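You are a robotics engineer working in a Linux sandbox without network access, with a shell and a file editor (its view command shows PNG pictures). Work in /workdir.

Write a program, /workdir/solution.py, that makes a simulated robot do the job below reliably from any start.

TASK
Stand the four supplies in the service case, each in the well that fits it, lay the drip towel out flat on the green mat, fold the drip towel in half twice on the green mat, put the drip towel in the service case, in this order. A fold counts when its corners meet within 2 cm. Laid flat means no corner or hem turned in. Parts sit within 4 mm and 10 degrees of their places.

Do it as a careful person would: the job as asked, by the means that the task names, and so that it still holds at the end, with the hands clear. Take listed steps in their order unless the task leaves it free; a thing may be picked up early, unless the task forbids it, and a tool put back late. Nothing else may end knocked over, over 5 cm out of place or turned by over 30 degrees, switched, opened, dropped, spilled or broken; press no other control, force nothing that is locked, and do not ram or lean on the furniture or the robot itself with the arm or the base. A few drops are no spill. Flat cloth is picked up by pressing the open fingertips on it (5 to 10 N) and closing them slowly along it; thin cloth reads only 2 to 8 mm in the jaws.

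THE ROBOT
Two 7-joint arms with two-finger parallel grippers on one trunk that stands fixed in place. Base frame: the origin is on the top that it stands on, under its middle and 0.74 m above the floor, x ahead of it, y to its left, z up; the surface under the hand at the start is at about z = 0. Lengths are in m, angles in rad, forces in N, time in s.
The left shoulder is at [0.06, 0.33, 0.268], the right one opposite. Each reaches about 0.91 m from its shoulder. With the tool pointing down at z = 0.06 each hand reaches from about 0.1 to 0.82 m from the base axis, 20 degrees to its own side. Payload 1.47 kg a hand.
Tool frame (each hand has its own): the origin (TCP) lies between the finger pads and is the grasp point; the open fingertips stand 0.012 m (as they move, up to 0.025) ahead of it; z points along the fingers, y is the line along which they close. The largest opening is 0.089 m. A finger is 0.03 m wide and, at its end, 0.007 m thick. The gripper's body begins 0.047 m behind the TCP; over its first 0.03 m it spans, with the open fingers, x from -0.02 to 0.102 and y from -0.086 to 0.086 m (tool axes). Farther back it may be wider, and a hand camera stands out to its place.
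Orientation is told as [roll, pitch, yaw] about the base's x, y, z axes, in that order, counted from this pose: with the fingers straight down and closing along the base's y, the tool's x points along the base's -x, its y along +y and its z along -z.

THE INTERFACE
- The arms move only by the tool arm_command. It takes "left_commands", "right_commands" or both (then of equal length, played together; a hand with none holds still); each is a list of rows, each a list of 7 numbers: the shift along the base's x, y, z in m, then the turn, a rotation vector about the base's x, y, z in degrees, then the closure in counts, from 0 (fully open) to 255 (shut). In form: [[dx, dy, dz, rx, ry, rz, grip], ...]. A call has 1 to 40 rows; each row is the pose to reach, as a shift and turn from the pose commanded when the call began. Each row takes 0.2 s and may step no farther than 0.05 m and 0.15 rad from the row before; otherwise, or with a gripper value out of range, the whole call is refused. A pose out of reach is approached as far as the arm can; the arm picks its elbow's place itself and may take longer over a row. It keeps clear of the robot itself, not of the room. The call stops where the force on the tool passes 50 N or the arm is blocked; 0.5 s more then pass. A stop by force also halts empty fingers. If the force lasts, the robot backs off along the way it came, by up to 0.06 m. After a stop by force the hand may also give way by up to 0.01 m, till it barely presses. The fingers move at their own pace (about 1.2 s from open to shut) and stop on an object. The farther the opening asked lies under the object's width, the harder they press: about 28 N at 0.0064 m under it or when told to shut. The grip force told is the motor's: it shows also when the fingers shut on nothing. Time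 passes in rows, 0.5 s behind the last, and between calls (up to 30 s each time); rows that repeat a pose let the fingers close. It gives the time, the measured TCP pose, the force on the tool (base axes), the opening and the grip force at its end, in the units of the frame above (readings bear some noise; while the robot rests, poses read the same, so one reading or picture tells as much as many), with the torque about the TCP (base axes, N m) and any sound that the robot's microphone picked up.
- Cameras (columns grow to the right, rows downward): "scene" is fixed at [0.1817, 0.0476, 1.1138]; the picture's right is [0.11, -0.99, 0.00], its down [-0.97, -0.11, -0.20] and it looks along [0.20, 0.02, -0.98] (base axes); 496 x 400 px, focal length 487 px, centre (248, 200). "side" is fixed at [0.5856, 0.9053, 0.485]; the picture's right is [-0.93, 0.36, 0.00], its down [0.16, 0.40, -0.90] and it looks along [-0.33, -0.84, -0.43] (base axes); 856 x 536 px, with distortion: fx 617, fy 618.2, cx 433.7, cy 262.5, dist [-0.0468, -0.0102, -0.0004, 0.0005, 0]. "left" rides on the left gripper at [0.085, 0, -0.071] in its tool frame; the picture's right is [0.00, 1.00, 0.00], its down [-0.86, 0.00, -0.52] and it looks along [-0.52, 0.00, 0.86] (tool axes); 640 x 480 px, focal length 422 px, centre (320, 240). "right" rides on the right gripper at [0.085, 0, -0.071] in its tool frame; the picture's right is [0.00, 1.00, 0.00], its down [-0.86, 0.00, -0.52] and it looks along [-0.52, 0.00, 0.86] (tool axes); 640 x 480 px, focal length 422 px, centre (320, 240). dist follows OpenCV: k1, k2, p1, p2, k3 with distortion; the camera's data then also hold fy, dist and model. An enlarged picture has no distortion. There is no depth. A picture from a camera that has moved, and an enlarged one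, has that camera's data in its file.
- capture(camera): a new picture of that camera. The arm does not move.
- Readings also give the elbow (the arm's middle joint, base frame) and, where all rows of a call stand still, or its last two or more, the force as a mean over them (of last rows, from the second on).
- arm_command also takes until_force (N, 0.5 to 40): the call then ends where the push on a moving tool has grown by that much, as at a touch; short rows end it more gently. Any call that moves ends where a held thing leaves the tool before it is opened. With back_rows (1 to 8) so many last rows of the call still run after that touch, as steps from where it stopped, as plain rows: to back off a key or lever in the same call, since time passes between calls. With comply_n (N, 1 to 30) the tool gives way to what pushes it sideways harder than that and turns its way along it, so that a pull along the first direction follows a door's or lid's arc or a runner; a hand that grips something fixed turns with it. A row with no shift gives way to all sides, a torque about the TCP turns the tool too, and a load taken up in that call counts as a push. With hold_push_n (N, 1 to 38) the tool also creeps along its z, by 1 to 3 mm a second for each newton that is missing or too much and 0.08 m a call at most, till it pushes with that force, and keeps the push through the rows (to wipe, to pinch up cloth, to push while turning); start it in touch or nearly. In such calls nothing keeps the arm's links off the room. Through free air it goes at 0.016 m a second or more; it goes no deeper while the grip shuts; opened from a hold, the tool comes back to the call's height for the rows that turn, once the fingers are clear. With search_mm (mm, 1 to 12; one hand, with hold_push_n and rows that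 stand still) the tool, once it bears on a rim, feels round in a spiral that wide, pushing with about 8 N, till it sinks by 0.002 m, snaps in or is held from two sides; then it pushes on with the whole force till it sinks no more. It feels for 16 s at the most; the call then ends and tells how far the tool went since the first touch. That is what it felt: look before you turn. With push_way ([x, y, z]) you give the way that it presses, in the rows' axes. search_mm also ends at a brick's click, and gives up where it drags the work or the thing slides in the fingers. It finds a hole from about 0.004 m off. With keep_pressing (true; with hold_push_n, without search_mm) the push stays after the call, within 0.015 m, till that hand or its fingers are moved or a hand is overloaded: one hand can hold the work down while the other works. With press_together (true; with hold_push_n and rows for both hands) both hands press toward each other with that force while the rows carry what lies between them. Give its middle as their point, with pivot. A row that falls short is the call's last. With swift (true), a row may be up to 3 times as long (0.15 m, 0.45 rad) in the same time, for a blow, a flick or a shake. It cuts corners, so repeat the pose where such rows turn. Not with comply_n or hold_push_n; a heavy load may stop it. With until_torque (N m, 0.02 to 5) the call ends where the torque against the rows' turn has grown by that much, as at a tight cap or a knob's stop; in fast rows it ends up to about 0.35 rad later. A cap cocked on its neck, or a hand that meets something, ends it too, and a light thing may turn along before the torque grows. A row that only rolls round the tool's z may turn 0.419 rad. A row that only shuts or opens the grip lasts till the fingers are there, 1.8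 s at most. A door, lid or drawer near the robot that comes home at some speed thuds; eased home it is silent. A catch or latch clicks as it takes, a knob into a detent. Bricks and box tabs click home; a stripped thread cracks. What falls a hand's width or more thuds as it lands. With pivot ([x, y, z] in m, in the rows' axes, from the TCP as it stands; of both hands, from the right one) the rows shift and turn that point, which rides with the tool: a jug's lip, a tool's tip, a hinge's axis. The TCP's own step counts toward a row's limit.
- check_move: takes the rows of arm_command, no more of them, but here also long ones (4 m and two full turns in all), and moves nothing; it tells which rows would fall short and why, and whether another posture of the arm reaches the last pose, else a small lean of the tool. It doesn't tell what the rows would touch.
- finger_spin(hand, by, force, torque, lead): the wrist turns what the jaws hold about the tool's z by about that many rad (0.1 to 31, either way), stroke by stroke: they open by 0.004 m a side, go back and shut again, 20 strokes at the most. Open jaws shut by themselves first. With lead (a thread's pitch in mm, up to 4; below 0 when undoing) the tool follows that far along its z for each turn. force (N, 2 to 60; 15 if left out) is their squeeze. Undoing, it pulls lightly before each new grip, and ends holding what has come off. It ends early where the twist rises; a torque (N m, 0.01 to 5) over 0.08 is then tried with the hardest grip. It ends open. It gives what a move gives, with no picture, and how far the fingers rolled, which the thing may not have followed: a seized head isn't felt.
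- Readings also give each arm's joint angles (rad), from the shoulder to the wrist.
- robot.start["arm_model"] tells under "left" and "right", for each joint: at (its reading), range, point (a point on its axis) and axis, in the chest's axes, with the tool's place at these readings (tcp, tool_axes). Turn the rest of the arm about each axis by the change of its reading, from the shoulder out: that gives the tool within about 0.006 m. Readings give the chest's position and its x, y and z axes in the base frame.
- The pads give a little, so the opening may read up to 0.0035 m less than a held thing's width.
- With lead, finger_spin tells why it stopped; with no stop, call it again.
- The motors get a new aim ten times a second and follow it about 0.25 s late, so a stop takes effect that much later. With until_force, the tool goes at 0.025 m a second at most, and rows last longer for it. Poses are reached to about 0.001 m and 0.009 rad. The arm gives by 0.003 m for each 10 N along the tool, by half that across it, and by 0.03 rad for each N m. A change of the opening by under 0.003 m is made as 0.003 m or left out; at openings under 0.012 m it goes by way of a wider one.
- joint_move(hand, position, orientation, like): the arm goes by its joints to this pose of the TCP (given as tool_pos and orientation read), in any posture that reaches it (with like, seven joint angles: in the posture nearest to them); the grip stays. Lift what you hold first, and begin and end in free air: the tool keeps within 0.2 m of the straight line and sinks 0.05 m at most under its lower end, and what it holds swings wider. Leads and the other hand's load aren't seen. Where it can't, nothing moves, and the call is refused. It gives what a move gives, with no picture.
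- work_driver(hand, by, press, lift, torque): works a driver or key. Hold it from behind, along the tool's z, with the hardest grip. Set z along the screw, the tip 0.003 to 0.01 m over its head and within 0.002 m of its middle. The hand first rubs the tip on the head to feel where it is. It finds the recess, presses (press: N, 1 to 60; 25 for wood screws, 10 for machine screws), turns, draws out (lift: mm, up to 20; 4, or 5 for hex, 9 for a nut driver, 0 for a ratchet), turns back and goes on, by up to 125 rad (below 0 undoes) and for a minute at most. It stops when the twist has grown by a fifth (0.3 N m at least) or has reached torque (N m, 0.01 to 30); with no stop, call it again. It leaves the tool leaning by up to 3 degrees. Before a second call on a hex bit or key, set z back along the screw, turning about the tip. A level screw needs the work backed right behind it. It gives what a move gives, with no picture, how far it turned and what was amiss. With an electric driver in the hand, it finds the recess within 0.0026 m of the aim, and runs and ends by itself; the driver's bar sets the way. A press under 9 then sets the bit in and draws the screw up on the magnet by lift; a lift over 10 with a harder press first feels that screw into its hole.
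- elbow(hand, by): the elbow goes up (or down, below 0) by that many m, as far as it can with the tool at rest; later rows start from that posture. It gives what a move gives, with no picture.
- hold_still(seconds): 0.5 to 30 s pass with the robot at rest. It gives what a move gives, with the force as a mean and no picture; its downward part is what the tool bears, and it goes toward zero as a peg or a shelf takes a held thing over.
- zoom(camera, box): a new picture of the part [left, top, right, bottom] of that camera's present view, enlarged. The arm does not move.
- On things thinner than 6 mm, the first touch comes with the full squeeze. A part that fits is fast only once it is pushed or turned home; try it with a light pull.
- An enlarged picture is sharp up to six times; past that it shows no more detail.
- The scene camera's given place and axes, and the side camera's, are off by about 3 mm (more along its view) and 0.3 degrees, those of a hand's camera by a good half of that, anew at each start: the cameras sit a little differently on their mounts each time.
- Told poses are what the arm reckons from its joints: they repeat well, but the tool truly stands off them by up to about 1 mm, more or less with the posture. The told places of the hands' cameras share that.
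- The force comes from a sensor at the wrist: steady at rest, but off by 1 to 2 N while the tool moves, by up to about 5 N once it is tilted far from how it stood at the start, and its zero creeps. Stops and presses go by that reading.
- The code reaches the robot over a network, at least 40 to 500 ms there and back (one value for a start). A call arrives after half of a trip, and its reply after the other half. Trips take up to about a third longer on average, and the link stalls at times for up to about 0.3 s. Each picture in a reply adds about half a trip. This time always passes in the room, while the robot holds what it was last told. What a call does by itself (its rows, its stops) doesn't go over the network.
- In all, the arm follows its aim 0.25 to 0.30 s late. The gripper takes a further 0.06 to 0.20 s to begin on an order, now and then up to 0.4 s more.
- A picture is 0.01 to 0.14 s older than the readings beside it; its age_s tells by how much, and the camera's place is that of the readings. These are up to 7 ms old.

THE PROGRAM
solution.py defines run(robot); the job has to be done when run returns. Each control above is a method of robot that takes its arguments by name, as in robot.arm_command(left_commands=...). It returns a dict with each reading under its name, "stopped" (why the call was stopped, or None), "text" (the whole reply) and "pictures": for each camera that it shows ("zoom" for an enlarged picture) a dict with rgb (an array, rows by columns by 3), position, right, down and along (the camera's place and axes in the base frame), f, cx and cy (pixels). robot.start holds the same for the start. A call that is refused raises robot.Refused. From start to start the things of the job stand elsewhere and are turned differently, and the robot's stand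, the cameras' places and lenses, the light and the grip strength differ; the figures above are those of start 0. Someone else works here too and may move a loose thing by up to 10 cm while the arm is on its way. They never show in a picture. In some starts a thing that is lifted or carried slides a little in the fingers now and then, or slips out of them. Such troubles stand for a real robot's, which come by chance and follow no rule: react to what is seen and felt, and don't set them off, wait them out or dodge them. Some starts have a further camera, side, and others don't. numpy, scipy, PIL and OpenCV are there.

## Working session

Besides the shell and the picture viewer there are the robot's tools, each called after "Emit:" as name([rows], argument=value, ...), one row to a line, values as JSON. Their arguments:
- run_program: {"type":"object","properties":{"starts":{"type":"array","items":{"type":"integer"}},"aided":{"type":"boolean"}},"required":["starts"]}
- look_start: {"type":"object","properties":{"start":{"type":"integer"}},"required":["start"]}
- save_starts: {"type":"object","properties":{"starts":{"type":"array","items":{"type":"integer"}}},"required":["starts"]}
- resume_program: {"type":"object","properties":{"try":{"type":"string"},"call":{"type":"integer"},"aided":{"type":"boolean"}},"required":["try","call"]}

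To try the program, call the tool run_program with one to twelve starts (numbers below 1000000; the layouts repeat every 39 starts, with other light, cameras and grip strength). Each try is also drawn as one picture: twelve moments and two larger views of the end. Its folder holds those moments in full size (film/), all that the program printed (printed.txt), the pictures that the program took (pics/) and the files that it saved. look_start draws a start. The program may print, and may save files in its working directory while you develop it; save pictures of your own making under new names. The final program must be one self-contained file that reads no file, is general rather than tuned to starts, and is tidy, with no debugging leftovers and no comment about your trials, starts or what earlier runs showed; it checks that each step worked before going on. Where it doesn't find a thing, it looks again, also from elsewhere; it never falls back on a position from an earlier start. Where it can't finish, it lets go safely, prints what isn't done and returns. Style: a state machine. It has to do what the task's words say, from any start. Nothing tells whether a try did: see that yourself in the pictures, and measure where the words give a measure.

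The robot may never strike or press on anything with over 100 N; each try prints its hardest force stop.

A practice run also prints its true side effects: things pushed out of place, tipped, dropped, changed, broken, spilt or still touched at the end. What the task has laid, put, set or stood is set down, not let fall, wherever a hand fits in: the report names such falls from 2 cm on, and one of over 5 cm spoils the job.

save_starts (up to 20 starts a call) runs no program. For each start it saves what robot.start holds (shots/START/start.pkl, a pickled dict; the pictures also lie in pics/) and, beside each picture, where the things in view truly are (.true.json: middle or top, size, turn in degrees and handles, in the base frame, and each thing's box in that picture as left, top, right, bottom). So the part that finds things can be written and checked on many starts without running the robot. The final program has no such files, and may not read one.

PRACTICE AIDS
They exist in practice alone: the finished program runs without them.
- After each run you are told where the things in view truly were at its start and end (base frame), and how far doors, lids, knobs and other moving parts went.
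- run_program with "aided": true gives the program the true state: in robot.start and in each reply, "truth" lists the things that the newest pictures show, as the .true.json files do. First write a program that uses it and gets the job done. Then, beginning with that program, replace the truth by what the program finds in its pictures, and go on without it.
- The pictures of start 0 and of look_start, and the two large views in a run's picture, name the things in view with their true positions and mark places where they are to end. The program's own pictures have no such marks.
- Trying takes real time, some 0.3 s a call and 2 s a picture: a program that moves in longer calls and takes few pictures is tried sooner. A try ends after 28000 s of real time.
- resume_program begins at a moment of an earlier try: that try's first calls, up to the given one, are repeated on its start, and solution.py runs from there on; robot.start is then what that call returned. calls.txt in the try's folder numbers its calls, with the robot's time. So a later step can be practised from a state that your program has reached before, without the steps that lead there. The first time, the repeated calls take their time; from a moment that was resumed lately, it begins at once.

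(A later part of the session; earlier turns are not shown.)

```bash
cd /workdir && ls && ls src dev && wc -l src/*.py dev/harness.py dev/off.py && cat mk.sh && cat src/a_geometry.py src/b_arm.py
```

```text
__pycache__
dev
mk.sh
pics
runs
shots
solution.py
src
start0
dev:
__pycache__
core.py
exp1.py
exp10.py
exp11.py
exp12.py
exp13.py
exp14.py
exp2.py
exp3.py
exp4.py
exp5.py
exp6.py
exp7.py
exp8.py
exp9.py
harness.py
hi.py
kin.py
lg.sh
lib0.py
lib1.py
lib7.py
m0.png
m1.png
mont.py
off.py
old2_e_towel.py
old_e_towel.py
ov.py
t.py
t2.py
tab.py
variant.py
xs.py

src:
a_geometry.py
b_arm.py
c_body.py
d_vision.py
e_towel.py
  102 src/a_geometry.py
  152 src/b_arm.py
  203 src/c_body.py
  216 src/d_vision.py
  364 src/e_towel.py
   91 dev/harness.py
   46 dev/off.py
 1174 total
#!/bin/bash
# mk.sh EXP : dev build;  mk.sh : final build
cd /workdir
if [ -n "$1" ]; then cat src/[a-z]_*.py dev/harness.py dev/$1.py > solution.py
else cat src/[a-z]_*.py | grep -v '^\s*dbg(' > solution.py; fi
cat src/[a-z]_*.py dev/harness.py > dev/core.py
python3 -m py_compile solution.py && wc -l solution.py
"""Stands four supplies in a service case, then spreads, folds and stows a drip towel."""
import itertools
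from typing import NamedTuple

import cv2
import numpy as np
from scipy import ndimage
from scipy.optimize import least_squares
from scipy.spatial.transform import Rotation

HANDS = ("left", "right")
SIDE = {"left": 1.0, "right": -1.0}
OTHER = {"left": "right", "right": "left"}
UP = np.array([0.0, 0.0, 1.0])


class Setback(Exception):
    """A step did not work; the state machine decides how to go on."""


# ---------------------------------------------------------------- geometry

def vec(*values):
    return np.array(values, float)


def at(point, z):
    return vec(point[0], point[1], z)


def norm(v):
    return float(np.linalg.norm(v))


def unit(v):
    return np.asarray(v, float) / max(norm(v), 1e-9)


def heading(v):
    return float(np.arctan2(v[1], v[0]))


def along(angle):
    return vec(np.cos(angle), np.sin(angle))


def perp(v):
    return vec(-v[1], v[0])


def wrap(angle, period=2 * np.pi):
    return (angle + period / 2) % period - period / 2


def turn(rotvec):
    return Rotation.from_rotvec(rotvec).as_matrix()


def rotvec_between(start, end):
    return Rotation.from_matrix(end @ start.T).as_rotvec()


FINGERS_DOWN = np.diag([-1.0, 1.0, -1.0])


class Pose(NamedTuple):
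    p: np.ndarray
    R: np.ndarray

    def shifted(self, shift):
        return Pose(self.p + shift, self.R)

    def raised(self, height):
        return Pose(self.p + height * UP, self.R)

    def at_height(self, z):
        return Pose(at(self.p, z), self.R)

    def toward(self, other, share):
        spin = turn(share * rotvec_between(self.R, other.R))
        return Pose(self.p + share * (other.p - self.p), spin @ self.R)


def tool(point, yaw, lean=(0.0, 0.0)):
    """Fingers down, closing across `yaw`; the wrist leans along `lean` by its length in rad."""
    tilt = turn(vec(-lean[1], lean[0], 0.0))
    return Pose(np.asarray(point, float), tilt @ turn(yaw * UP) @ FINGERS_DOWN)


def subdivide(paths, step, turn_step=0.14):
    """Cuts the hands' waypoint lists, which are equally long, into rows that run together."""
    rows = {hand: [path[0]] for hand, path in paths.items()}
    for i in range(1, len(next(iter(paths.values())))):
        legs = [(path[i - 1], path[i]) for path in paths.values()]
        count = max(max(norm(b.p - a.p) / step, norm(rotvec_between(a.R, b.R)) / turn_step)
                    for a, b in legs)
        count = max(1, int(np.ceil(count)))
        for hand, (a, b) in zip(paths, legs):
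            rows[hand] += [a.toward(b, k / count) for k in range(1, count + 1)]
    return rows


# ---------------------------------------------------------------- arm model

# Balls that cover the gripper: x, y, z in the tool frame, and radius.
HAND_BALLS = np.array([
    [0.0, 0.025, -0.005, 0.022], [0.0, -0.025, -0.005, 0.022],
    [0.0, 0.045, -0.065, 0.032], [0.0, -0.045, -0.065, 0.032],
    [0.0, 0.0, -0.11, 0.05], [0.0, 0.0, -0.17, 0.05], [0.0, 0.0, -0.23, 0.055],
    [0.085, 0.0, -0.078, 0.034], [0.055, 0.0, -0.115, 0.03], [-0.055, 0.0, -0.15, 0.03]])
LINK_RADII = vec(0.085, 0.085, 0.075, 0.07, 0.065, 0.065)
BALL_RADII = np.concatenate([HAND_BALLS[:, 3], LINK_RADII])
ELBOW_BALL = len(HAND_BALLS) + 1
BACK_LIMIT = -0.05                # the elbow stays ahead of this x, clear of the wall
ELBOW_LIMIT = 2.85                # bent farther, the wrist meets the upper arm
CAMERA_POLE = vec(0.03, 0.0)
UNFIT = 1000.0                    # cost of a posture or path that cannot be used


def penalty(margin, wanted):
    """Zero at the wanted margin, one at none, and UNFIT below none."""
    return np.clip(1 - margin / wanted, 0, None) ** 2 + UNFIT * (margin < 0)


def gap_between(balls_a, balls_b):
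    """Least distance between two arms' balls, for each leading index."""
    spans = np.linalg.norm(balls_a[..., :, None, :] - balls_b[..., None, :, :], axis=-1)
    return (spans - BALL_RADII[:, None] - BALL_RADII).min(axis=(-1, -2))


class Arm:
    """Kinematics of one arm, worked for many postures at once."""

    def __init__(self, hand, start):
        model = start["arm_model"][hand]
        origin, axes = np.array(start["chest position"]), np.array(start["chest axes"])
        self.side = SIDE[hand]
        self.zero = np.array(model["at"])
        self.low, self.high = np.array(model["range"]).T
        self.points = origin + np.array(model["point"]) @ axes
        self.axes = np.array([unit(a) for a in np.array(model["axis"]) @ axes])
        self.skews = np.array([np.cross(np.eye(3), a) for a in self.axes])
        self.tcp = origin + np.array(model["tcp"]) @ axes
        self.tool_axes = Rotation.from_matrix((np.array(model["tool_axes"]) @ axes).T).as_matrix()
        self.shoulder = self.points[0]
        self.seeds = np.random.default_rng(0).uniform(self.low, self.high, (90, 7))

    def elbow_room(self, point):
        """The lean of the wrist that eases the elbow at a point near the shoulder."""
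        offset = point[:2] - self.shoulder[:2]
        return np.clip(2.5 * (0.38 - norm(offset)), 0, 0.45) * unit(offset)

    def forward(self, q):
        """Tool places and axes, joint places and Jacobians of the postures q."""
        R, t = np.tile(np.eye(3), (len(q), 1, 1)), np.zeros((len(q), 3))
        points, axes = [], []
        for i, K in enumerate(self.skews):
            points.append(R @ self.points[i] + t)
            axes.append(R @ self.axes[i])
            angle = (q[:, i] - self.zero[i])[:, None, None]
            R = R @ (np.eye(3) + np.sin(angle) * K + (1 - np.cos(angle)) * (K @ K))
            t = points[-1] - R @ self.points[i]
        p, points, axes = R @ self.tcp + t, np.stack(points, 1), np.stack(axes, 1)
        jacobian = np.concatenate([np.cross(axes, p[:, None] - points), axes], 2)
        return p, R @ self.tool_axes, points, jacobian.transpose(0, 2, 1)

    def approach(self, q, pose, steps):
        """Moves the postures to the pose with least joint motion, as the controller does."""
        for _ in range(steps):
            p, R, _, J = self.forward(q)
            error = np.concatenate([pose.p - p, np.cross(R, pose.R, axis=-2).sum(-1) / 2], 1)
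            JT = J.transpose(0, 2, 1)
            dq = (JT @ np.linalg.solve(J @ JT + 1e-4 * np.eye(6), error[..., None]))[..., 0]
            q = q + dq / np.maximum(1, np.abs(dq).max(1, keepdims=True) / 0.6)
        p, R, _, _ = self.forward(q)
        return q, np.linalg.norm(pose.p - p, axis=1) + 0.1 * np.linalg.norm(pose.R - R, axis=(1, 2))

    def postures(self, pose, now):
        """Postures that reach the pose, some of them near the present one."""
        near = now + np.random.default_rng(1).normal(0, 0.5, (40, 7)) * np.linspace(0, 1, 40)[:, None]
        q, miss = self.approach(np.vstack([near, self.seeds]), pose, 25)
        q = self.low + (q - self.low) % (2 * np.pi)
        return q[(miss < 0.002) & (q < self.high).all(1)]

    def balls(self, q):
        p, R, points, _ = self.forward(q)
        shoulder, elbow, wrist = points[:, 0], points[:, 3], points[:, 5]
        links = [(shoulder + elbow) / 2] + [elbow + s * (wrist - elbow) for s in np.linspace(0, 1, 5)]
        hand = p[:, None] + HAND_BALLS[:, :3] @ R.transpose(0, 2, 1)
        return np.concatenate([hand, np.stack(links, 1)], 1)

    def strain(self, q, balls):
        """How near the postures come to joint stops, the room and the robot's own columns."""
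        elbow, links = balls[:, ELBOW_BALL], balls[:, ELBOW_BALL:]
        outer = np.r_[:len(HAND_BALLS), -2, -1]
        cost = penalty(np.minimum(q - self.low, self.high - q).min(1) - 0.04, 0.35)
        cost += penalty(ELBOW_LIMIT - q[:, 3], 0.3)
        cost += penalty(balls[..., 0].min(1) - BACK_LIMIT, 0.1)
        cost += penalty(links[..., 2].min(1) - 0.17, 0.08)
        cost += 0.3 * penalty(self.side * elbow[:, 1] - 0.05, 0.28)
        cost += 0.3 * penalty(elbow[:, 2] - 0.17, 0.3)
        pole = np.linalg.norm(balls[..., :2] - CAMERA_POLE, axis=2) - BALL_RADII
        cost += penalty(pole.min(1) - 0.05, 0.04)
        for foot in (self.shoulder, self.shoulder * vec(1, -1, 1)):
            offset = balls[:, outer] - foot
            offset[..., 2] = np.maximum(offset[..., 2], 0)
            cost += penalty((np.linalg.norm(offset, axis=2) - BALL_RADII[outer]).min(1) - 0.075, 0.06)
        return cost

    def rehearse(self, q, rows):
        """Cost of running the rows from each posture, and the balls in every row."""
        worst, trail = np.zeros(len(q)), []
        for pose in rows:
            moved, miss = self.approach(q, pose, 2)
            trail.append(self.balls(moved))
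            jerk = penalty(0.7 - np.abs(moved - q).max(1), 0.45)
            worst = np.maximum(worst, self.strain(moved, trail[-1]) + jerk + UNFIT * (miss > 0.003))
            q = moved
        return worst, np.stack(trail, 1)

    def transit(self, starts, ends, other_balls):
        """Cost of going by the joints from each start straight to its end."""
        starts, ends = np.broadcast_arrays(starts, ends)
        shares = np.linspace(0, 1, 13)[:, None, None]
        q = (starts + shares * (ends - starts)).reshape(-1, 7)
        balls = self.balls(q)
        strain = self.strain(q, balls)
        if other_balls is not None:
            strain += penalty(gap_between(balls, other_balls), 0.04)
        strain, balls = strain.reshape(len(shares), -1), balls.reshape(len(shares), len(ends), -1, 3)
        tip = balls[:, :, :2].mean(2)
        stray = np.linalg.norm(tip - (tip[0] + shares * (tip[-1] - tip[0])), axis=2).max(0)
        lowest = (balls[..., 2] - BALL_RADII).min(2)
        floor = np.minimum(np.minimum(lowest[0], lowest[-1]) - 0.01, 0.13)
        sag = np.minimum(tip[0, :, 2], tip[-1, :, 2]) - tip[..., 2].min(0)
        unsafe = (strain[1:-1] >= UNFIT).any(0) | (lowest < floor).any(0) | (stray > 0.18) | (sag > 0.04)
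        return UNFIT * unsafe + 0.2 * strain[1:-1].max(0) + 0.05 * np.abs(ends - starts).sum(1)

    def passage(self, start, end, other_balls):
        """Cost and postures of a safe way between two postures, by a detour if need be."""
        cost = self.transit(start[None], end[None], other_balls)[0]
        if cost < UNFIT:
            return cost, [end]
        random = np.random.default_rng(2)
        stops = start + random.uniform(0.2, 0.8, (1500, 1)) * (end - start)
        stops += random.normal(0, 1, stops.shape) * np.linspace(0.15, 0.9, len(stops))[:, None]
        balls = self.balls(stops)
        stops = stops[(self.strain(stops, balls) < 1) & (balls[..., 2].min(1) > 0.18)][:120]
        if not len(stops):
            return UNFIT, []
        costs = self.transit(start, stops, other_balls) + self.transit(stops, end, other_balls)
        return costs.min() + 0.5, [stops[np.argmin(costs)], end]
```

```bash
cd /workdir && cat src/c_body.py src/d_vision.py
```

```text
# ---------------------------------------------------------------- moving

FULL_OPENING = 0.0887
SHUT = 255
DETOUR = 1.5                      # cost of a posture that cannot be reached directly
LOST = "left the tool"             # part of the reason given when a held thing gets away
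CAMERA_MOUNT = vec(0.085, 0.0, -0.071)
CAMERA_PITCH = 0.544              # a hand camera looks this far off the tool's z


def closure(opening):
    return int(round(np.clip(SHUT * (1 - opening / FULL_OPENING), 0, SHUT)))


def camera_pose(eye, target, top):
    """Tool pose that puts the hand camera at `eye`, aimed at `target`, its top toward `top`."""
    ahead = unit(target - eye)
    right = unit(np.cross(ahead, at(top, 0.0)))
    R = np.column_stack([np.cross(right, ahead), right, ahead]) @ turn(vec(0, CAMERA_PITCH, 0))
    return Pose(eye - R @ CAMERA_MOUNT, R)


class Route(NamedTuple):
    """A rehearsed path of one hand, with the posture to begin it in."""
    cost: float
    path: list
    posture: np.ndarray
    balls: np.ndarray
    choice: int


class Plan(NamedTuple):
    """The hands' paths, and the postures by which each free hand gets to the first waypoint."""
    cost: float
    paths: dict
    entries: list

    def leg(self, first, last, hands=HANDS):
        return {hand: path[first:last] for hand, path in self.paths.items() if hand in hands}


NO_PLAN = Plan(UNFIT, {}, [])


class Body:
    """The robot's two arms: plans postures, moves, and checks that it arrived."""

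    def __init__(self, robot):
        self.robot = robot
        self.readings = robot.start
        self.arms = {hand: Arm(hand, robot.start) for hand in HANDS}
        self.grips = {hand: closure(self.opening(hand)) for hand in HANDS}
        self.obstacles = {}

    def pose(self, hand):
        R = Rotation.from_euler("xyz", self.readings[hand + "_orientation"]).as_matrix()
        return Pose(np.array(self.readings[hand + "_tool_pos"]), R @ FINGERS_DOWN)

    def joints(self, hand):
        return np.array(self.readings[hand + "_joint angles"])

    def opening(self, hand):
        return self.readings[hand + "_width"]

    def force(self, hand):
        return np.array(self.readings[hand + "_wrist_force"])

    def balls(self, hand):
        return self.arms[hand].balls(self.joints(hand)[None])[0]

    def picture(self, hand):
        return View(self.robot.capture(camera=hand)["pictures"][hand])

    def crowding(self, balls):
        """Cost of a hand's passing near the known obstacles."""
        if not self.obstacles:
            return 0.0
        things = np.vstack(list(self.obstacles.values()))
        spans = np.linalg.norm(balls[:, :len(HAND_BALLS), None] - things[:, :3], axis=-1)
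        return 2 * penalty((spans - HAND_BALLS[:, 3:] - things[:, 3]).min(), 0.025)

    def routes(self, hand, rows, path, choice, stay):
        """The best few ways for one hand to run the rows."""
        arm, now = self.arms[hand], self.joints(hand)
        q = now[None] if stay else arm.postures(rows[0], now)
        q = q[arm.strain(q, arm.balls(q)) < UNFIT] if len(q) else q
        if not len(q):
            return []
        cost, balls = arm.rehearse(q, rows)
        cost += self.crowding(balls[np.argmin(cost)])
        if not stay:
            direct = arm.transit(now, q, None)
            cost += np.where(direct < UNFIT, direct, DETOUR + 0.15 * np.abs(q - now).sum(1))
        return [Route(cost[i], path, q[i], balls[i], choice) for i in np.argsort(cost)[:6]
                if cost[i] < UNFIT]

    def plan(self, choices, held=(), bias=0.0):
        """Picks one of the paths offered to each hand, each `bias` dearer than the one before."""
        offered = {(hand, i): path for hand in choices for i, path in enumerate(choices[hand])}
        rows = subdivide(offered, 0.06, 0.2)
        found = {hand: [] for hand in choices}
        for (hand, i), path in offered.items():
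            found[hand] += self.routes(hand, rows[hand, i], path, i, hand in held)
        teams = []
        for routes in itertools.product(*found.values()):
            other = routes[1].balls if len(routes) == 2 else self.balls(OTHER[next(iter(found))])
            cost = sum(route.cost + bias * route.choice for route in routes)
            teams.append((cost + 2 * penalty(gap_between(routes[0].balls, other).min(), 0.04), routes))
        tried = []
        for cost, routes in sorted(teams, key=lambda team: team[0]):
            postures = np.concatenate([route.posture for route in routes])
            if cost < UNFIT and len(tried) < 6 and all(np.abs(postures - t).max() > 0.5 for t in tried):
                tried.append(postures)
                entries = self.entries({h: r for h, r in zip(found, routes) if h not in held})
                if entries is not None:
                    return Plan(cost, {h: r.path for h, r in zip(found, routes)}, entries)
        return NO_PLAN

    def entries(self, routes):
        """The best order and postures in which the hands get to their routes; None if there is none."""
        best_cost, best = UNFIT, None
        for order in itertools.permutations(routes):
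            places, total, entries = {hand: self.balls(hand) for hand in HANDS}, 0.0, []
            for hand in order:
                cost, stops = self.arms[hand].passage(self.joints(hand), routes[hand].posture, places[OTHER[hand]])
                places[hand], total = routes[hand].balls[0], total + cost
                entries.append((hand, stops))
            if total < best_cost:
                best_cost, best = total, entries
        return best

    def enter(self, plan):
        """Brings the hands through free air to where their paths begin."""
        if plan is NO_PLAN:
            raise Setback("no posture reaches the place")
        dbg('enter', round(plan.cost, 2), [(h, len(s)) for h, s in plan.entries])
        for hand, stops in plan.entries:
            for stop in stops[:-1]:
                p, R, _, _ = self.arms[hand].forward(stop[None])
                self.swing(hand, Pose(p[0], R[0]), stop)
            self.swing(hand, plan.paths[hand][0], stops[-1])

    def swing(self, hand, pose, posture):
        orientation = Rotation.from_matrix(pose.R @ FINGERS_DOWN).as_euler("xyz")
        try:
            self.readings = self.robot.joint_move(
                hand=hand, position=pose.p.tolist(), orientation=orientation.tolist(),
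                like=posture.tolist())
        except self.robot.Refused as refusal:
            raise Setback(f"the {hand} arm cannot go there") from refusal
        self.expect({hand: pose})

    def go_to(self, hand, poses):
        """Goes through free air to the first of the poses that is handy."""
        self.enter(self.plan({hand: [[pose] for pose in poses]}, bias=0.3))

    def command(self, rows, closures=None, **options):
        """Sends each hand's poses after the first, with the closures if given; tells why it stopped."""
        commands = {}
        for hand, (origin, *poses) in rows.items():
            grips = closures or [self.grips[hand]] * len(poses)
            commands[hand + "_commands"] = [
                (pose.p - origin.p).tolist() + np.degrees(rotvec_between(origin.R, pose.R)).tolist() + [grip]
                for pose, grip in zip(poses, grips)]
            self.grips[hand] = grips[-1]
        self.readings = self.robot.arm_command(**commands, **options)
        return self.readings["stopped"]

    def move(self, paths, step=0.045, **options):
        """Runs the hands together through their waypoints; tells why it stopped, if it did."""
        rows = subdivide({hand: [self.pose(hand)] + paths[hand] for hand in paths}, step)
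        for first in range(0, len(next(iter(rows.values()))) - 1, 40):
            stopped = self.command({hand: rows[hand][first:first + 41] for hand in rows}, **options)
            if stopped:
                return stopped
        return None

    def haul(self, paths, step=0.045):
        """Like run, but goes on if a hand loses the cloth, so that the other still lays it down."""
        rows = subdivide({hand: [self.pose(hand)] + paths[hand] for hand in paths}, step)
        for _ in range(3):
            stopped = self.move({hand: rows[hand][1:] for hand in rows}, step + 0.004)
            if LOST not in (stopped or ""):
                break
            done = np.argmin(sum(np.array([norm(row.p - self.pose(hand).p) for row in rows[hand][:-1]])
                                 for hand in rows))
            rows = {hand: rows[hand][done:] for hand in rows}
        self.expect({hand: path[-1] for hand, path in paths.items()})

    def expect(self, poses, tolerance=0.012):
        for hand, pose in poses.items():
            if norm(self.pose(hand).p - pose.p) > tolerance:
                raise Setback(f"the {hand} hand did not arrive")

    def run(self, paths, step=0.045):
        """Like move, but the hands have to arrive."""
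        self.move(paths, step)
        self.expect({hand: path[-1] for hand, path in paths.items()})

    def grip(self, hands, *closures, **options):
        """Works the fingers through the closures, a row each, while the hands stand still."""
        return self.command({hand: [self.pose(hand)] * (len(closures) + 1) for hand in hands}, closures, **options)

# ---------------------------------------------------------------- seeing

MAP_CELL = 0.0015
MAP_CORNER = vec(0.0, -0.8)
MAP_SHAPE = (540, 1000)


class View:
    """One picture with its camera."""

    def __init__(self, picture):
        self.rgb = np.ascontiguousarray(picture["rgb"])
        self.eye = np.array(picture["position"], float)
        self.axes = np.array([picture[name] for name in ("right", "down", "along")], float)
        self.focal = float(picture["f"])
        self.centre = vec(picture["cx"], picture["cy"]) - 0.5

    def project(self, points):
        local = (np.asarray(points) - self.eye) @ self.axes.T
        return self.centre + self.focal * local[..., :2] / np.maximum(local[..., 2:], 1e-3)

    def on_plane(self, pixels, z):
        flat = (np.asarray(pixels, float) - self.centre) / self.focal
        rays = flat @ self.axes[:2] + self.axes[2]
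        return (self.eye + rays * (z - self.eye[2]) / rays[..., 2:])[..., :2]

    def sample(self, image, points):
        pixels = self.project(points).astype(np.float32)
        return cv2.remap(image, pixels[..., 0], pixels[..., 1], cv2.INTER_LINEAR)

    def clear_part(self, pose, opening):
        """Mask of the picture that the hand's own fingers leave free."""
        mask = np.ones(self.rgb.shape[:2], np.float32)
        for side in (-1, 1):
            block = [(x, side * (opening / 2 + y), z) for x in (-0.02, 0.018)
                     for y, z in ((-0.003, 0.024), (0.012, 0.024), (-0.003, -0.05), (0.04, -0.05))]
            pixels = self.project(pose.p + np.array(block) @ pose.R.T)
            cv2.fillConvexPoly(mask, cv2.convexHull(pixels.astype(np.int32)), 0)
        return mask


def hue_mask(rgb, hues, saturation, value):
    hsv = cv2.cvtColor(cv2.GaussianBlur(rgb, (0, 0), 0.8), cv2.COLOR_RGB2HSV)
    return cv2.inRange(hsv, (hues[0], saturation, value), (hues[1], 255, 255)).astype(np.float32) / 255


def yellow(rgb):
    return hue_mask(rgb, (17, 36), 95, 50)


def green(rgb):
    return hue_mask(rgb, (50, 100), 45, 35)


def map_points(z):
    i, j = np.indices(MAP_SHAPE)
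    return np.dstack([MAP_CORNER[0] + i * MAP_CELL, MAP_CORNER[1] + j * MAP_CELL, np.full(MAP_SHAPE, z)])


def from_map(contour):
    return MAP_CORNER + contour.reshape(-1, 2)[:, ::-1] * MAP_CELL


def disc(radius):
    size = 2 * int(round(radius / MAP_CELL)) + 1
    return cv2.getStructuringElement(cv2.MORPH_ELLIPSE, (size, size))


def largest_blob(mask):
    count, labels, stats, _ = cv2.connectedComponentsWithStats(mask.astype(np.uint8))
    if count < 2:
        return np.zeros(mask.shape, np.uint8)
    return (labels == 1 + np.argmax(stats[1:, cv2.CC_STAT_AREA])).astype(np.uint8)


class Survey:
    """Views of the table top, merged into maps from above."""

    def __init__(self):
        self.views = []

    def add(self, view, clear):
        self.views.append((view, clear))

    def colour_map(self, colour, z):
        """Cells that every view which sees them shows in the colour, and the cells seen."""
        points = map_points(z)
        seen, other = np.zeros(MAP_SHAPE, bool), np.zeros(MAP_SHAPE, bool)
        for view, clear in self.views:
            visible = view.sample(clear, points) > 0.99
            seen |= visible
            other |= visible & (view.sample(colour(view.rgb), points) < 0.5)
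        return seen & ~other, seen


class Square(NamedTuple):
    """A rectangle on the table: `angle` is that of its first side."""
    centre: np.ndarray
    angle: float
    size: np.ndarray

    @classmethod
    def around(cls, points):
        centre, size, degrees = cv2.minAreaRect(np.float32(points * 1000))
        angle = wrap(np.radians(degrees), np.pi / 2)
        if abs(wrap(angle - np.radians(degrees), np.pi)) > 1:
            size = size[::-1]
        return cls(np.array(centre) / 1000, angle, np.array(size) / 1000)

    def place(self, ahead, left):
        return self.centre + ahead * along(self.angle) + left * perp(along(self.angle))

    def local(self, points):
        return (points - self.centre) @ np.array([along(self.angle), perp(along(self.angle))]).T

    def corners(self):
        a, b = self.size / 2
        return np.array([self.place(*c) for c in ((a, b), (-a, b), (-a, -b), (a, -b))])

    def beyond(self, points):
        """How far the points lie outside; below zero inside."""
        return (np.abs(self.local(points)) - self.size / 2).max(-1)

    def wall_balls(self, height):
        """Balls that stand for walls of this height round the rectangle."""
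        inner = Square(self.centre, self.angle, self.size - 0.02).corners()
        spots = [a + s * (b - a) for a, b in zip(inner, np.roll(inner, 1, 0))
                 for s in np.linspace(0, 1, int(norm(b - a) / 0.02), endpoint=False)]
        return np.array([[*spot, height - 0.015, 0.015] for spot in spots])


def find_box(patch, size):
    """The rectangle of this size that the patch fills best and overflows least, with its score."""
    shrink, best = 2, (-1.0, None)
    small = cv2.resize(patch.astype(np.float32), None, fx=1 / shrink, fy=1 / shrink,
                       interpolation=cv2.INTER_AREA)
    offsets = np.moveaxis(np.mgrid[-36:37, -36:37], 0, -1) * shrink * MAP_CELL
    for angle in np.radians(np.arange(-90, 90, 10)):
        beyond = (np.abs(Square(vec(0, 0), angle, size).local(offsets)) - size / 2).max(-1)
        inside, ring = beyond < -0.002, (beyond > 0.005) & (beyond < 0.02)
        scores = cv2.filter2D(small, -1, np.float32(inside / inside.sum() - ring / ring.sum()),
                              borderType=cv2.BORDER_CONSTANT)
        cell = np.unravel_index(np.argmax(scores), scores.shape)
        if scores[cell] > best[0]:
            best = scores[cell], Square(MAP_CORNER + (shrink * np.array(cell) + 0.5) * MAP_CELL, angle, size)
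    return best


class Corner(NamedTuple):
    """A point of an outline, with the straight hems that leave it forward and backward."""
    index: int
    point: np.ndarray
    angle: float
    ways: tuple
    lengths: tuple

    def inward(self):
        return unit(self.ways[0] + self.ways[1])

    def skew(self):
        return abs(self.angle - np.pi / 2)


class Outline:
    """The towel's rim seen from above, anticlockwise, with a point every SPACING."""
    SPACING = 0.002

    def __init__(self, blob):
        contours = cv2.findContours(blob, cv2.RETR_EXTERNAL, cv2.CHAIN_APPROX_NONE)[0]
        rim = ndimage.gaussian_filter1d(from_map(max(contours, key=len)), 1.2, axis=0, mode="wrap")
        if cv2.contourArea(np.float32(rim), oriented=True) < 0:
            rim = rim[::-1]
        rim = np.vstack([rim, rim[:1]])
        run = np.r_[0, np.cumsum(np.linalg.norm(np.diff(rim, axis=0), axis=1))]
        steps = np.arange(0, run[-1], self.SPACING)
        self.points = np.column_stack([np.interp(steps, run, rim[:, k]) for k in (0, 1)])
        self.area = float(cv2.contourArea(np.float32(self.points)))
        self.centre = MAP_CORNER + np.array(ndimage.center_of_mass(blob)) * MAP_CELL
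        self.box = Square.around(self.points)
        self.corners = self.find_corners()

    def stretch(self, index, sense, start, end):
        """The points from `start` to `end` along the rim from a point, forward or backward."""
        steps = np.arange(round(start / self.SPACING), round(end / self.SPACING) + 1)
        return self.points[(index + sense * steps) % len(self.points)]

    def hem(self, index, sense, bends):
        """Direction of the rim as it leaves a point, and how far it runs on without a bend."""
        near = self.stretch(index, sense, 0.008, 0.04)
        way = np.linalg.svd(near - near.mean(0))[2][0]
        ahead = bends[(index + sense * np.arange(12, 170)) % len(bends)]
        sharp = np.flatnonzero(np.abs(ahead) > np.radians(28))
        length = self.SPACING * (12 + (sharp[0] if len(sharp) else len(ahead))) + 0.008
        return way * np.sign(way @ (near[-1] - near[0])), length

    def bends(self, span):
        steps = round(span / self.SPACING)
        before = self.points - np.roll(self.points, steps, 0)
        after = np.roll(self.points, -steps, 0) - self.points
        return wrap(np.arctan2(after[:, 1], after[:, 0]) - np.arctan2(before[:, 1], before[:, 0]))

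    def find_corners(self):
        wide, tight = self.bends(0.026), self.bends(0.016)
        peaks = (wide == ndimage.maximum_filter1d(wide, 19, mode="wrap")) & (wide > np.radians(45))
        corners = []
        for index in np.flatnonzero(peaks):
            ways, lengths = zip(*(self.hem(index, sense, tight) for sense in (1, -1)))
            angle = np.arccos(np.clip(ways[0] @ ways[1], -1, 1))
            corners.append(Corner(index, self.points[index], angle, ways, lengths))
        return corners

    def between(self, first, second):
        """The rim from one corner forward to the other."""
        return self.stretch(first.index, 1, 0, (second.index - first.index) % len(self.points) * self.SPACING)
```

```bash
cd /workdir && cat src/e_towel.py
```

```text
# ---------------------------------------------------------------- the towel's shape

TOWEL = 0.31                      # side of the towel
SCRAP_TRAY = vec(0.095, 0.103)    # a tray of the towel's colour
CORNER_BERTH = 0.058              # pinches keep this far from the corners, which would stay creased
NARROWEST_HOLD = 0.112            # least distance between the two hands


class Pinch(NamedTuple):
    """Where to take the cloth, the line along which the fingers close, and their opening."""
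    point: np.ndarray
    way: np.ndarray
    opening: float

    def yaws(self):
        return [heading(self.way) + sense * np.pi / 2 for sense in (1, -1)]


class Hem(NamedTuple):
    """A straight stretch of the outline that leaves a corner, forward (1) or backward (-1)."""
    outline: Outline
    corner: Corner
    sense: int

    def length(self):
        return self.corner.lengths[self.sense < 0]

    def reach(self):
        return min(self.length() - 0.022, TOWEL - CORNER_BERTH)

    def points(self):
        return self.outline.stretch(self.corner.index, self.sense, 0.01, max(self.reach(), 0.02))

    def way(self):
        return unit(self.points()[-1] - self.points()[0])

    def inward(self):
        return self.sense * perp(self.way())

    def bow(self):
        return np.abs((self.points() - self.points()[0]) @ self.inward()).max()

    def whole(self):
        """Whether it ends in another square corner, a towel's side away."""
        end = self.corner.point + TOWEL * self.way()
        return any(norm(c.point - end) < 0.03 and c.skew() < 0.4 for c in self.outline.corners)

    def pinch(self, distance):
        points = self.outline.stretch(self.corner.index, self.sense, distance - 0.016, distance + 0.016)
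        inward = self.sense * perp(unit(points[-1] - points[0]))
        return Pinch(points.mean(0) + 0.013 * inward, inward, 0.044)


def long_hems(outline):
    """Hems that leave a square corner and have room for both hands, the likeliest first."""
    hems = [Hem(outline, corner, sense) for corner in outline.corners if corner.skew() < 0.35 for sense in (1, -1)]
    hems = [hem for hem in hems if hem.reach() > CORNER_BERTH + NARROWEST_HOLD and hem.bow() < 0.016]
    return sorted(hems, key=lambda hem: hem.corner.skew() * 0.15 - hem.reach() - 0.1 * hem.whole()
                  - 0.3 * min(hem.corner.lengths + (0.15,)))


def tip_pinches(outline):
    """Pinches behind the points that stick out, the likeliest true corners first."""
    def promise(corner):
        square = corner.skew() < 0.35
        return norm(corner.point - outline.centre) + square * (0.02 + 0.3 * min(corner.lengths + (0.1,)))
    return [Pinch(corner.point + 0.05 * corner.inward(), corner.inward(), 0.04)
            for corner in sorted(outline.corners, key=promise, reverse=True)]


def trailing_pinches(outline, hold):
    """Pinches on the bare hems beside the corners that trail far behind the hold, the best first."""
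    hems = [Hem(outline, corner, sense) for corner in outline.corners for sense in (1, -1)
            if corner.skew() < 0.45 and norm(corner.point - hold) > 0.29]
    hems = sorted((hem for hem in hems if hem.reach() > 0.045), key=Hem.reach, reverse=True)
    return [hem.pinch(min(hem.reach(), 0.17)) for hem in hems
            if (hem.corner.point - hold) @ hem.way() < 0]


def middle_pinch(outline, across, sense, inset, opening):
    """A pinch midway along one of the two sides that run along `across`."""
    outward = sense * perp(across)
    a, b = ((outline.points - outline.box.centre) @ np.array([across, outward]).T).T
    band = (b < b.max() - 0.025) & (b > b.max() - 0.06)
    middle = (np.median(a[band & (a > 0)]) + np.median(a[band & (a < 0)])) / 2
    side = np.median(b[(b > 0) & (np.abs(a - middle) < 0.025)])
    return Pinch(outline.box.centre + middle * across + (side - inset) * outward, across, opening)


# ---------------------------------------------------------------- handling the towel

PINCH_FORCE = 7.0
HOVER = 0.13
TOUCH = 0.031                     # tool height at which half-open fingertips are just off the table
LIFTED = 0.075
LAID = 0.033                      # tool height at which held cloth is let go
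PAST_EDGE = 0.27                  # this far ahead of the mat's middle, cloth hangs clear of the table


class Stage(NamedTuple):
    """A waypoint of held cloth: the hold's middle, the share of its swing done, the wrists' lean."""
    middle: np.ndarray
    height: float
    share: float = 1.0
    lean: np.ndarray = vec(0, 0)


def hoist(middle, target, top, lean=vec(0, 0)):
    """Stages that lift the cloth and swing it round on the way to hang over `target`."""
    return [Stage(middle, 0.19, 0.0)] + [
        Stage(middle + share * (target - middle), min(top, 0.19 + 0.45 * share), share, share * lean)
        for share in np.linspace(0.2, 1, 5)]


def draw_down(start, end, depth, floor=0.0):
    """Stages that draw cloth hanging `depth` deep from over `start` down to `end`."""
    return [Stage(start + 0.65 * (end - start), floor + 0.04 + 0.2 * depth),
            Stage(end, floor + 0.05), Stage(end, floor + LAID)]


class TowelWork:
    """Looks at the towel and handles it."""

    def __init__(self, body):
        self.body = body
        self.mat = None
        self.scrap_tray = None

    def watch(self, centre, hands=HANDS):
        """The hands step aside and look at the table round `centre`."""
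        body, survey = self.body, Survey()
        for hand in sorted(hands, key=lambda h: -SIDE[h] * (body.pose(h).p[1] - centre[1])):
            side = SIDE[hand]
            eyes = [vec(0.4, centre[1] + side * out, 0.5) for out in (0.18, 0.28, 0.38, 0.48, 0.1)]
            body.go_to(hand, [camera_pose(eye, at(centre, 0) + vec(0, side * 0.03, 0), vec(0, -side))
                              for eye in eyes])
        if min(body.opening(hand) for hand in hands) < 0.085:
            body.grip(hands, 0)
        for hand in hands:
            view = body.picture(hand)
            survey.add(view, view.clear_part(body.pose(hand), body.opening(hand)))
        return survey

    def step_aside(self, hand):
        side = SIDE[hand]
        self.body.go_to(hand, [tool(vec(0.42, side * 0.52, 0.36), side * yaw, vec(-0.3, side * 0.3))
                               for yaw in (1.6, 2.4)])

    def find_mat(self, survey):
        patch = cv2.morphologyEx(survey.colour_map(green, 0.0)[0].astype(np.uint8), cv2.MORPH_CLOSE, disc(0.004))
        patch = largest_blob(cv2.morphologyEx(patch, cv2.MORPH_OPEN, disc(0.006)))
        if patch.sum() * MAP_CELL ** 2 < 0.03:
            raise Setback("the mat is not in view")
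        self.mat = Square.around(from_map(cv2.findNonZero(patch)))

    def outline(self, survey):
        patch, seen = survey.colour_map(yellow, 0.003)
        cells = map_points(0)[..., :2]
        patch &= self.mat.local(cells)[..., 0] < self.mat.size[0] / 2 + 0.035
        patch = ndimage.binary_fill_holes(patch)
        score, tray = find_box(patch, SCRAP_TRAY)
        if score > 0.68 and self.mat.beyond(tray.centre) > 0.03:
            self.scrap_tray = tray
            self.body.obstacles["scrap tray"] = tray.wall_balls(0.025)
        if self.scrap_tray:
            patch &= self.scrap_tray.beyond(cells) > 0.01
        patch = patch.astype(np.uint8)
        core = largest_blob(cv2.morphologyEx(patch, cv2.MORPH_OPEN, disc(0.01)))
        if core.sum() * MAP_CELL ** 2 < 0.012:
            raise Setback("the towel is not in view")
        blob = largest_blob(patch & cv2.dilate(core, disc(0.022)))
        dbg('survey', survey)
        return Outline(blob), seen[cv2.dilate(blob, disc(0.005)) > 0].all()

    def find_towel(self, centre):
        for _ in range(3):
            outline, whole = self.outline(self.watch(centre))
            if whole:
                break
            centre = outline.centre
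        return outline

    def carry_paths(self, pinches, stages, swing, held=()):
        """For each hand, the ways to come down on its pinch, carry it through the stages, and leave."""
        middle = np.mean([pinch.point for pinch in pinches.values()], axis=0)
        choices = {hand: [] for hand in pinches}
        for hand, pinch in pinches.items():
            span, elbow_room = norm(pinch.point - middle), self.body.arms[hand].elbow_room
            splay = np.clip(6 * (0.1 - span), 0, 0.28) if span else 0.0
            yaws = pinch.yaws()[:1] if hand in held else pinch.yaws()
            for ease, yaw in itertools.product((0.0,) if splay > 0.1 else (0.5, 1.0), yaws):
                lean = splay * unit(pinch.point - middle) + ease * elbow_room(pinch.point)
                lean = np.clip(lean @ perp(pinch.way), -0.28, 0.28) * perp(pinch.way)
                path = [tool(at(pinch.point, z), yaw, lean) for z in (HOVER, TOUCH + 0.015 * norm(lean), LIFTED)]
                if hand in held:
                    path = [self.body.pose(hand)] * 3
                for stage in stages:
                    out = along(heading(pinch.point - middle) + stage.share * swing)
                    point = stage.middle + span * out
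                    path.append(tool(at(point, stage.height), yaw + stage.share * swing,
                                     stage.lean + splay * out + ease * elbow_room(point)))
                choices[hand].append(path + [path[-1].at_height(HOVER)])
        return choices

    def plan_lay(self, pinches, swing, depth, end):
        """Plans to hang the towel past the table's edge and draw it in, till the hold is at `end`.

        Its hem thus slides up over the edge, and no corner lands on its tip and tucks under.
        """
        ahead, middle = along(self.mat.angle), (pinches[0].point + pinches[1].point) / 2
        far, top, lean = self.mat.place(PAST_EDGE, end[1]), depth + 0.045, -1.9 * depth * ahead
        stages = hoist(middle, far, top, lean) + [Stage(far, top - 0.075, 1, lean)]
        stages += draw_down(far, self.mat.place(*end), depth)
        leftward = perp(along(self.mat.angle - swing))
        pinches = dict(zip(HANDS, sorted(pinches, key=lambda pinch: -pinch.point @ leftward)))
        return self.body.plan(self.carry_paths(pinches, stages, swing)), pinches

    def pinch_up(self, plan, pinches):
        """Presses the fingertips on the cloth, closes them, and lifts it a little."""
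        body, grip = self.body, closure(max(pinch.opening for pinch in pinches.values()))
        body.grips.update(dict.fromkeys(pinches, grip))
        body.move(plan.leg(1, 2, pinches), 0.025)
        body.grip(pinches, *[grip] * 4, SHUT, SHUT, hold_push_n=PINCH_FORCE)
        body.haul(plan.leg(2, 3, pinches), 0.025)
        dbg('pinched', list(pinches))
        self.check_hold(pinches)

    def check_hold(self, hands):
        if min(self.body.opening(hand) for hand in hands) < 0.0007:
            raise Setback("the towel is not in the fingers")

    def bring(self, plan):
        """Takes the pinched cloth through the air and draws it down."""
        self.body.haul(plan.leg(2, -5))
        dbg('hung', list(plan.paths))
        self.body.haul(plan.leg(-5, -1), 0.03)

    def let_go(self, plan):
        dbg('letgo', list(plan.paths))
        self.body.grip(plan.paths, closure(0.03))
        self.body.run(plan.leg(-1, None), 0.025)

    def draw_out(self, outline, skip):
        """Lifts the towel by a tip and draws it across the mat, so that a corner trails behind."""
        self.step_aside("left")
        start, end = self.mat.place(0.0, 0.09), self.mat.place(0.08, -0.37)
        lean = 0.4 * unit(self.body.arms["right"].shoulder[:2] - start)
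        pinches = tip_pinches(outline)
        for pinch in pinches[skip % len(pinches):] + pinches:
            stages = hoist(pinch.point, start, 0.43, lean) + draw_down(start, end, 0.3, 0.005)
            swing = wrap(heading(start - end) - heading(pinch.way))
            paths = [path for twist in (swing, swing - np.sign(swing) * np.pi)
                     for path in self.carry_paths({"right": pinch}, stages, twist)["right"]]
            plan = self.body.plan({"right": paths}, bias=0.05)
            if plan is not NO_PLAN:
                break
        dbg('act draw', [pinch])
        self.body.enter(plan)
        self.pinch_up(plan, {"right": pinch})
        self.bring(plan)
        self.check_hold(["right"])

    def open_out(self):
        """With the tip still in the right hand, takes a trailing hem too and lays the towel out wide."""
        body = self.body
        hold = body.pose("right")
        held = Pinch(hold.p[:2], hold.R[:2, 1] * -1, 0.0)
        outline, _ = self.outline(self.watch(self.mat.place(0, -0.08), ["left"]))
        near, far = self.mat.place(-0.13, -0.05), self.mat.place(0.2, -0.05)
        for pinch in trailing_pinches(outline, held.point):
            stages = hoist((pinch.point + held.point) / 2, near, 0.31) + draw_down(near, far, 0.25)
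            swing = wrap(self.mat.angle + np.pi / 2 - heading(pinch.point - held.point))
            paths = self.carry_paths({"left": pinch, "right": held}, stages, swing, ["right"])
            plan = body.plan(paths, held=["right"])
            if plan is not NO_PLAN:
                dbg('act open', [pinch])
                body.enter(plan)
                self.pinch_up(plan, {"left": pinch})
                self.bring(plan)
                return self.let_go(plan)
        dbg('act none', [])
        raise Setback("no hem trails behind the towel")

    def spread(self, hems):
        """Hangs the towel by the first handy hem and lays it on the mat, the same face up."""
        for hem in hems:
            swing = wrap(self.mat.angle - heading(hem.inward()))
            pinches = hem.pinch(CORNER_BERTH), hem.pinch(hem.reach())
            left = hem.sense * (TOWEL - CORNER_BERTH - hem.reach()) / 2 - 0.02
            if abs(swing) < np.radians(125):
                plan, pinches = self.plan_lay(pinches, swing, TOWEL, (0.035 - TOWEL / 2, left))
                dbg('spread plan', plan.cost, swing)
                if plan is not NO_PLAN:
                    dbg('act spread', pinches.values())
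                    self.body.enter(plan)
                    self.pinch_up(plan, pinches)
                    self.bring(plan)
                    self.let_go(plan)
                    return True
        return False

    def fold_once(self, outline):
        """Lifts the flat towel by its middle line and lays it doubled, the fold toward the robot."""
        across = along(outline.box.angle)
        pinches = [middle_pinch(outline, across, sense, 0.022, 0.034) for sense in (1, -1)]
        plan, pinches = self.plan_lay(pinches, self.mat.angle - outline.box.angle, TOWEL / 2, (-0.06, -0.02))
        dbg('act fold', pinches.values())
        self.body.enter(plan)
        self.pinch_up(plan, pinches)
        self.bring(plan)
        self.let_go(plan)

    def fold_again(self, outline):
        """Lifts the doubled towel by its middle line and lays it down in four layers.

        The hand on the first fold raises a ridge in both layers; the other hand closes on that ridge.
        """
        body, across = self.body, perp(along(outline.box.angle))
        pinches = [middle_pinch(outline, across, sense, 0.02, 0.034) for sense in (1, -1)]
        plans = [self.plan_lay(pinches, self.mat.angle - outline.box.angle + sense * np.pi / 2, TOWEL / 2, (-0.02, 0.0))
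                 for sense in (1, -1)]
        plan, pinches = min(plans, key=lambda option: option[0].cost)
        dbg('act fold2', pinches.values())
        first, second = sorted(HANDS, key=lambda hand: pinches[hand].point[0])
        body.enter(plan)
        self.pinch_up(plan, {first: pinches[first]})
        body.grips[second] = closure(0.05)
        body.run(plan.leg(1, 2, [second]), 0.025)
        dbg('ridge', [second])
        body.grip([second], SHUT)
        dbg('pinched', [second])
        self.check_hold(HANDS)
        self.bring(plan)
        self.let_go(plan)

    def stow(self, outline, tray):
        """Takes the folded towel by its last fold and draws it in over a wall of the compartment."""
        body, inward = self.body, along(outline.box.angle)
        pinch = Pinch(middle_pinch(outline, perp(inward), 1, 0.032, 0.0).point, inward, 0.046)
        paths = []
        for way in (along(tray.angle), -along(tray.angle), perp(along(tray.angle))):
            outside = tray.centre - 0.135 * way
            stages = hoist(pinch.point, outside, 0.21) + [Stage(outside, 0.17)]
            stages += draw_down(outside, tray.centre + 0.058 * way, TOWEL / 2, 0.005)
            if len(paths) < 8:
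                paths += self.carry_paths({"left": pinch}, stages, wrap(heading(-way) - heading(inward)))["left"]
        aside = at(-inward * pinch.opening / 2, 0)
        self.step_aside("right")
        plan = body.plan({"left": [[pose.shifted(aside) for pose in path[:2]] + path[2:] for path in paths]})
        dbg('act stow', [pinch])
        body.enter(plan)
        body.grips["left"] = closure(pinch.opening)
        body.move(plan.leg(1, 2), 0.025)
        # The hand follows the closing fingers, so the one on the cloth pins all layers in place.
        openings = [pinch.opening] * 4 + list(np.linspace(pinch.opening, 0.014, 7)) + [0.0] * 3
        rows = [body.pose("left").shifted(at(inward * (pinch.opening - opening) / 2, 0)) for opening in openings]
        body.command({"left": rows[:1] + rows}, [closure(opening) for opening in openings], hold_push_n=PINCH_FORCE)
        body.haul(plan.leg(2, 3), 0.025)
        dbg('pinched', ['left'])
        self.check_hold(["left"])
        self.bring(plan)
        self.let_go(plan)
```

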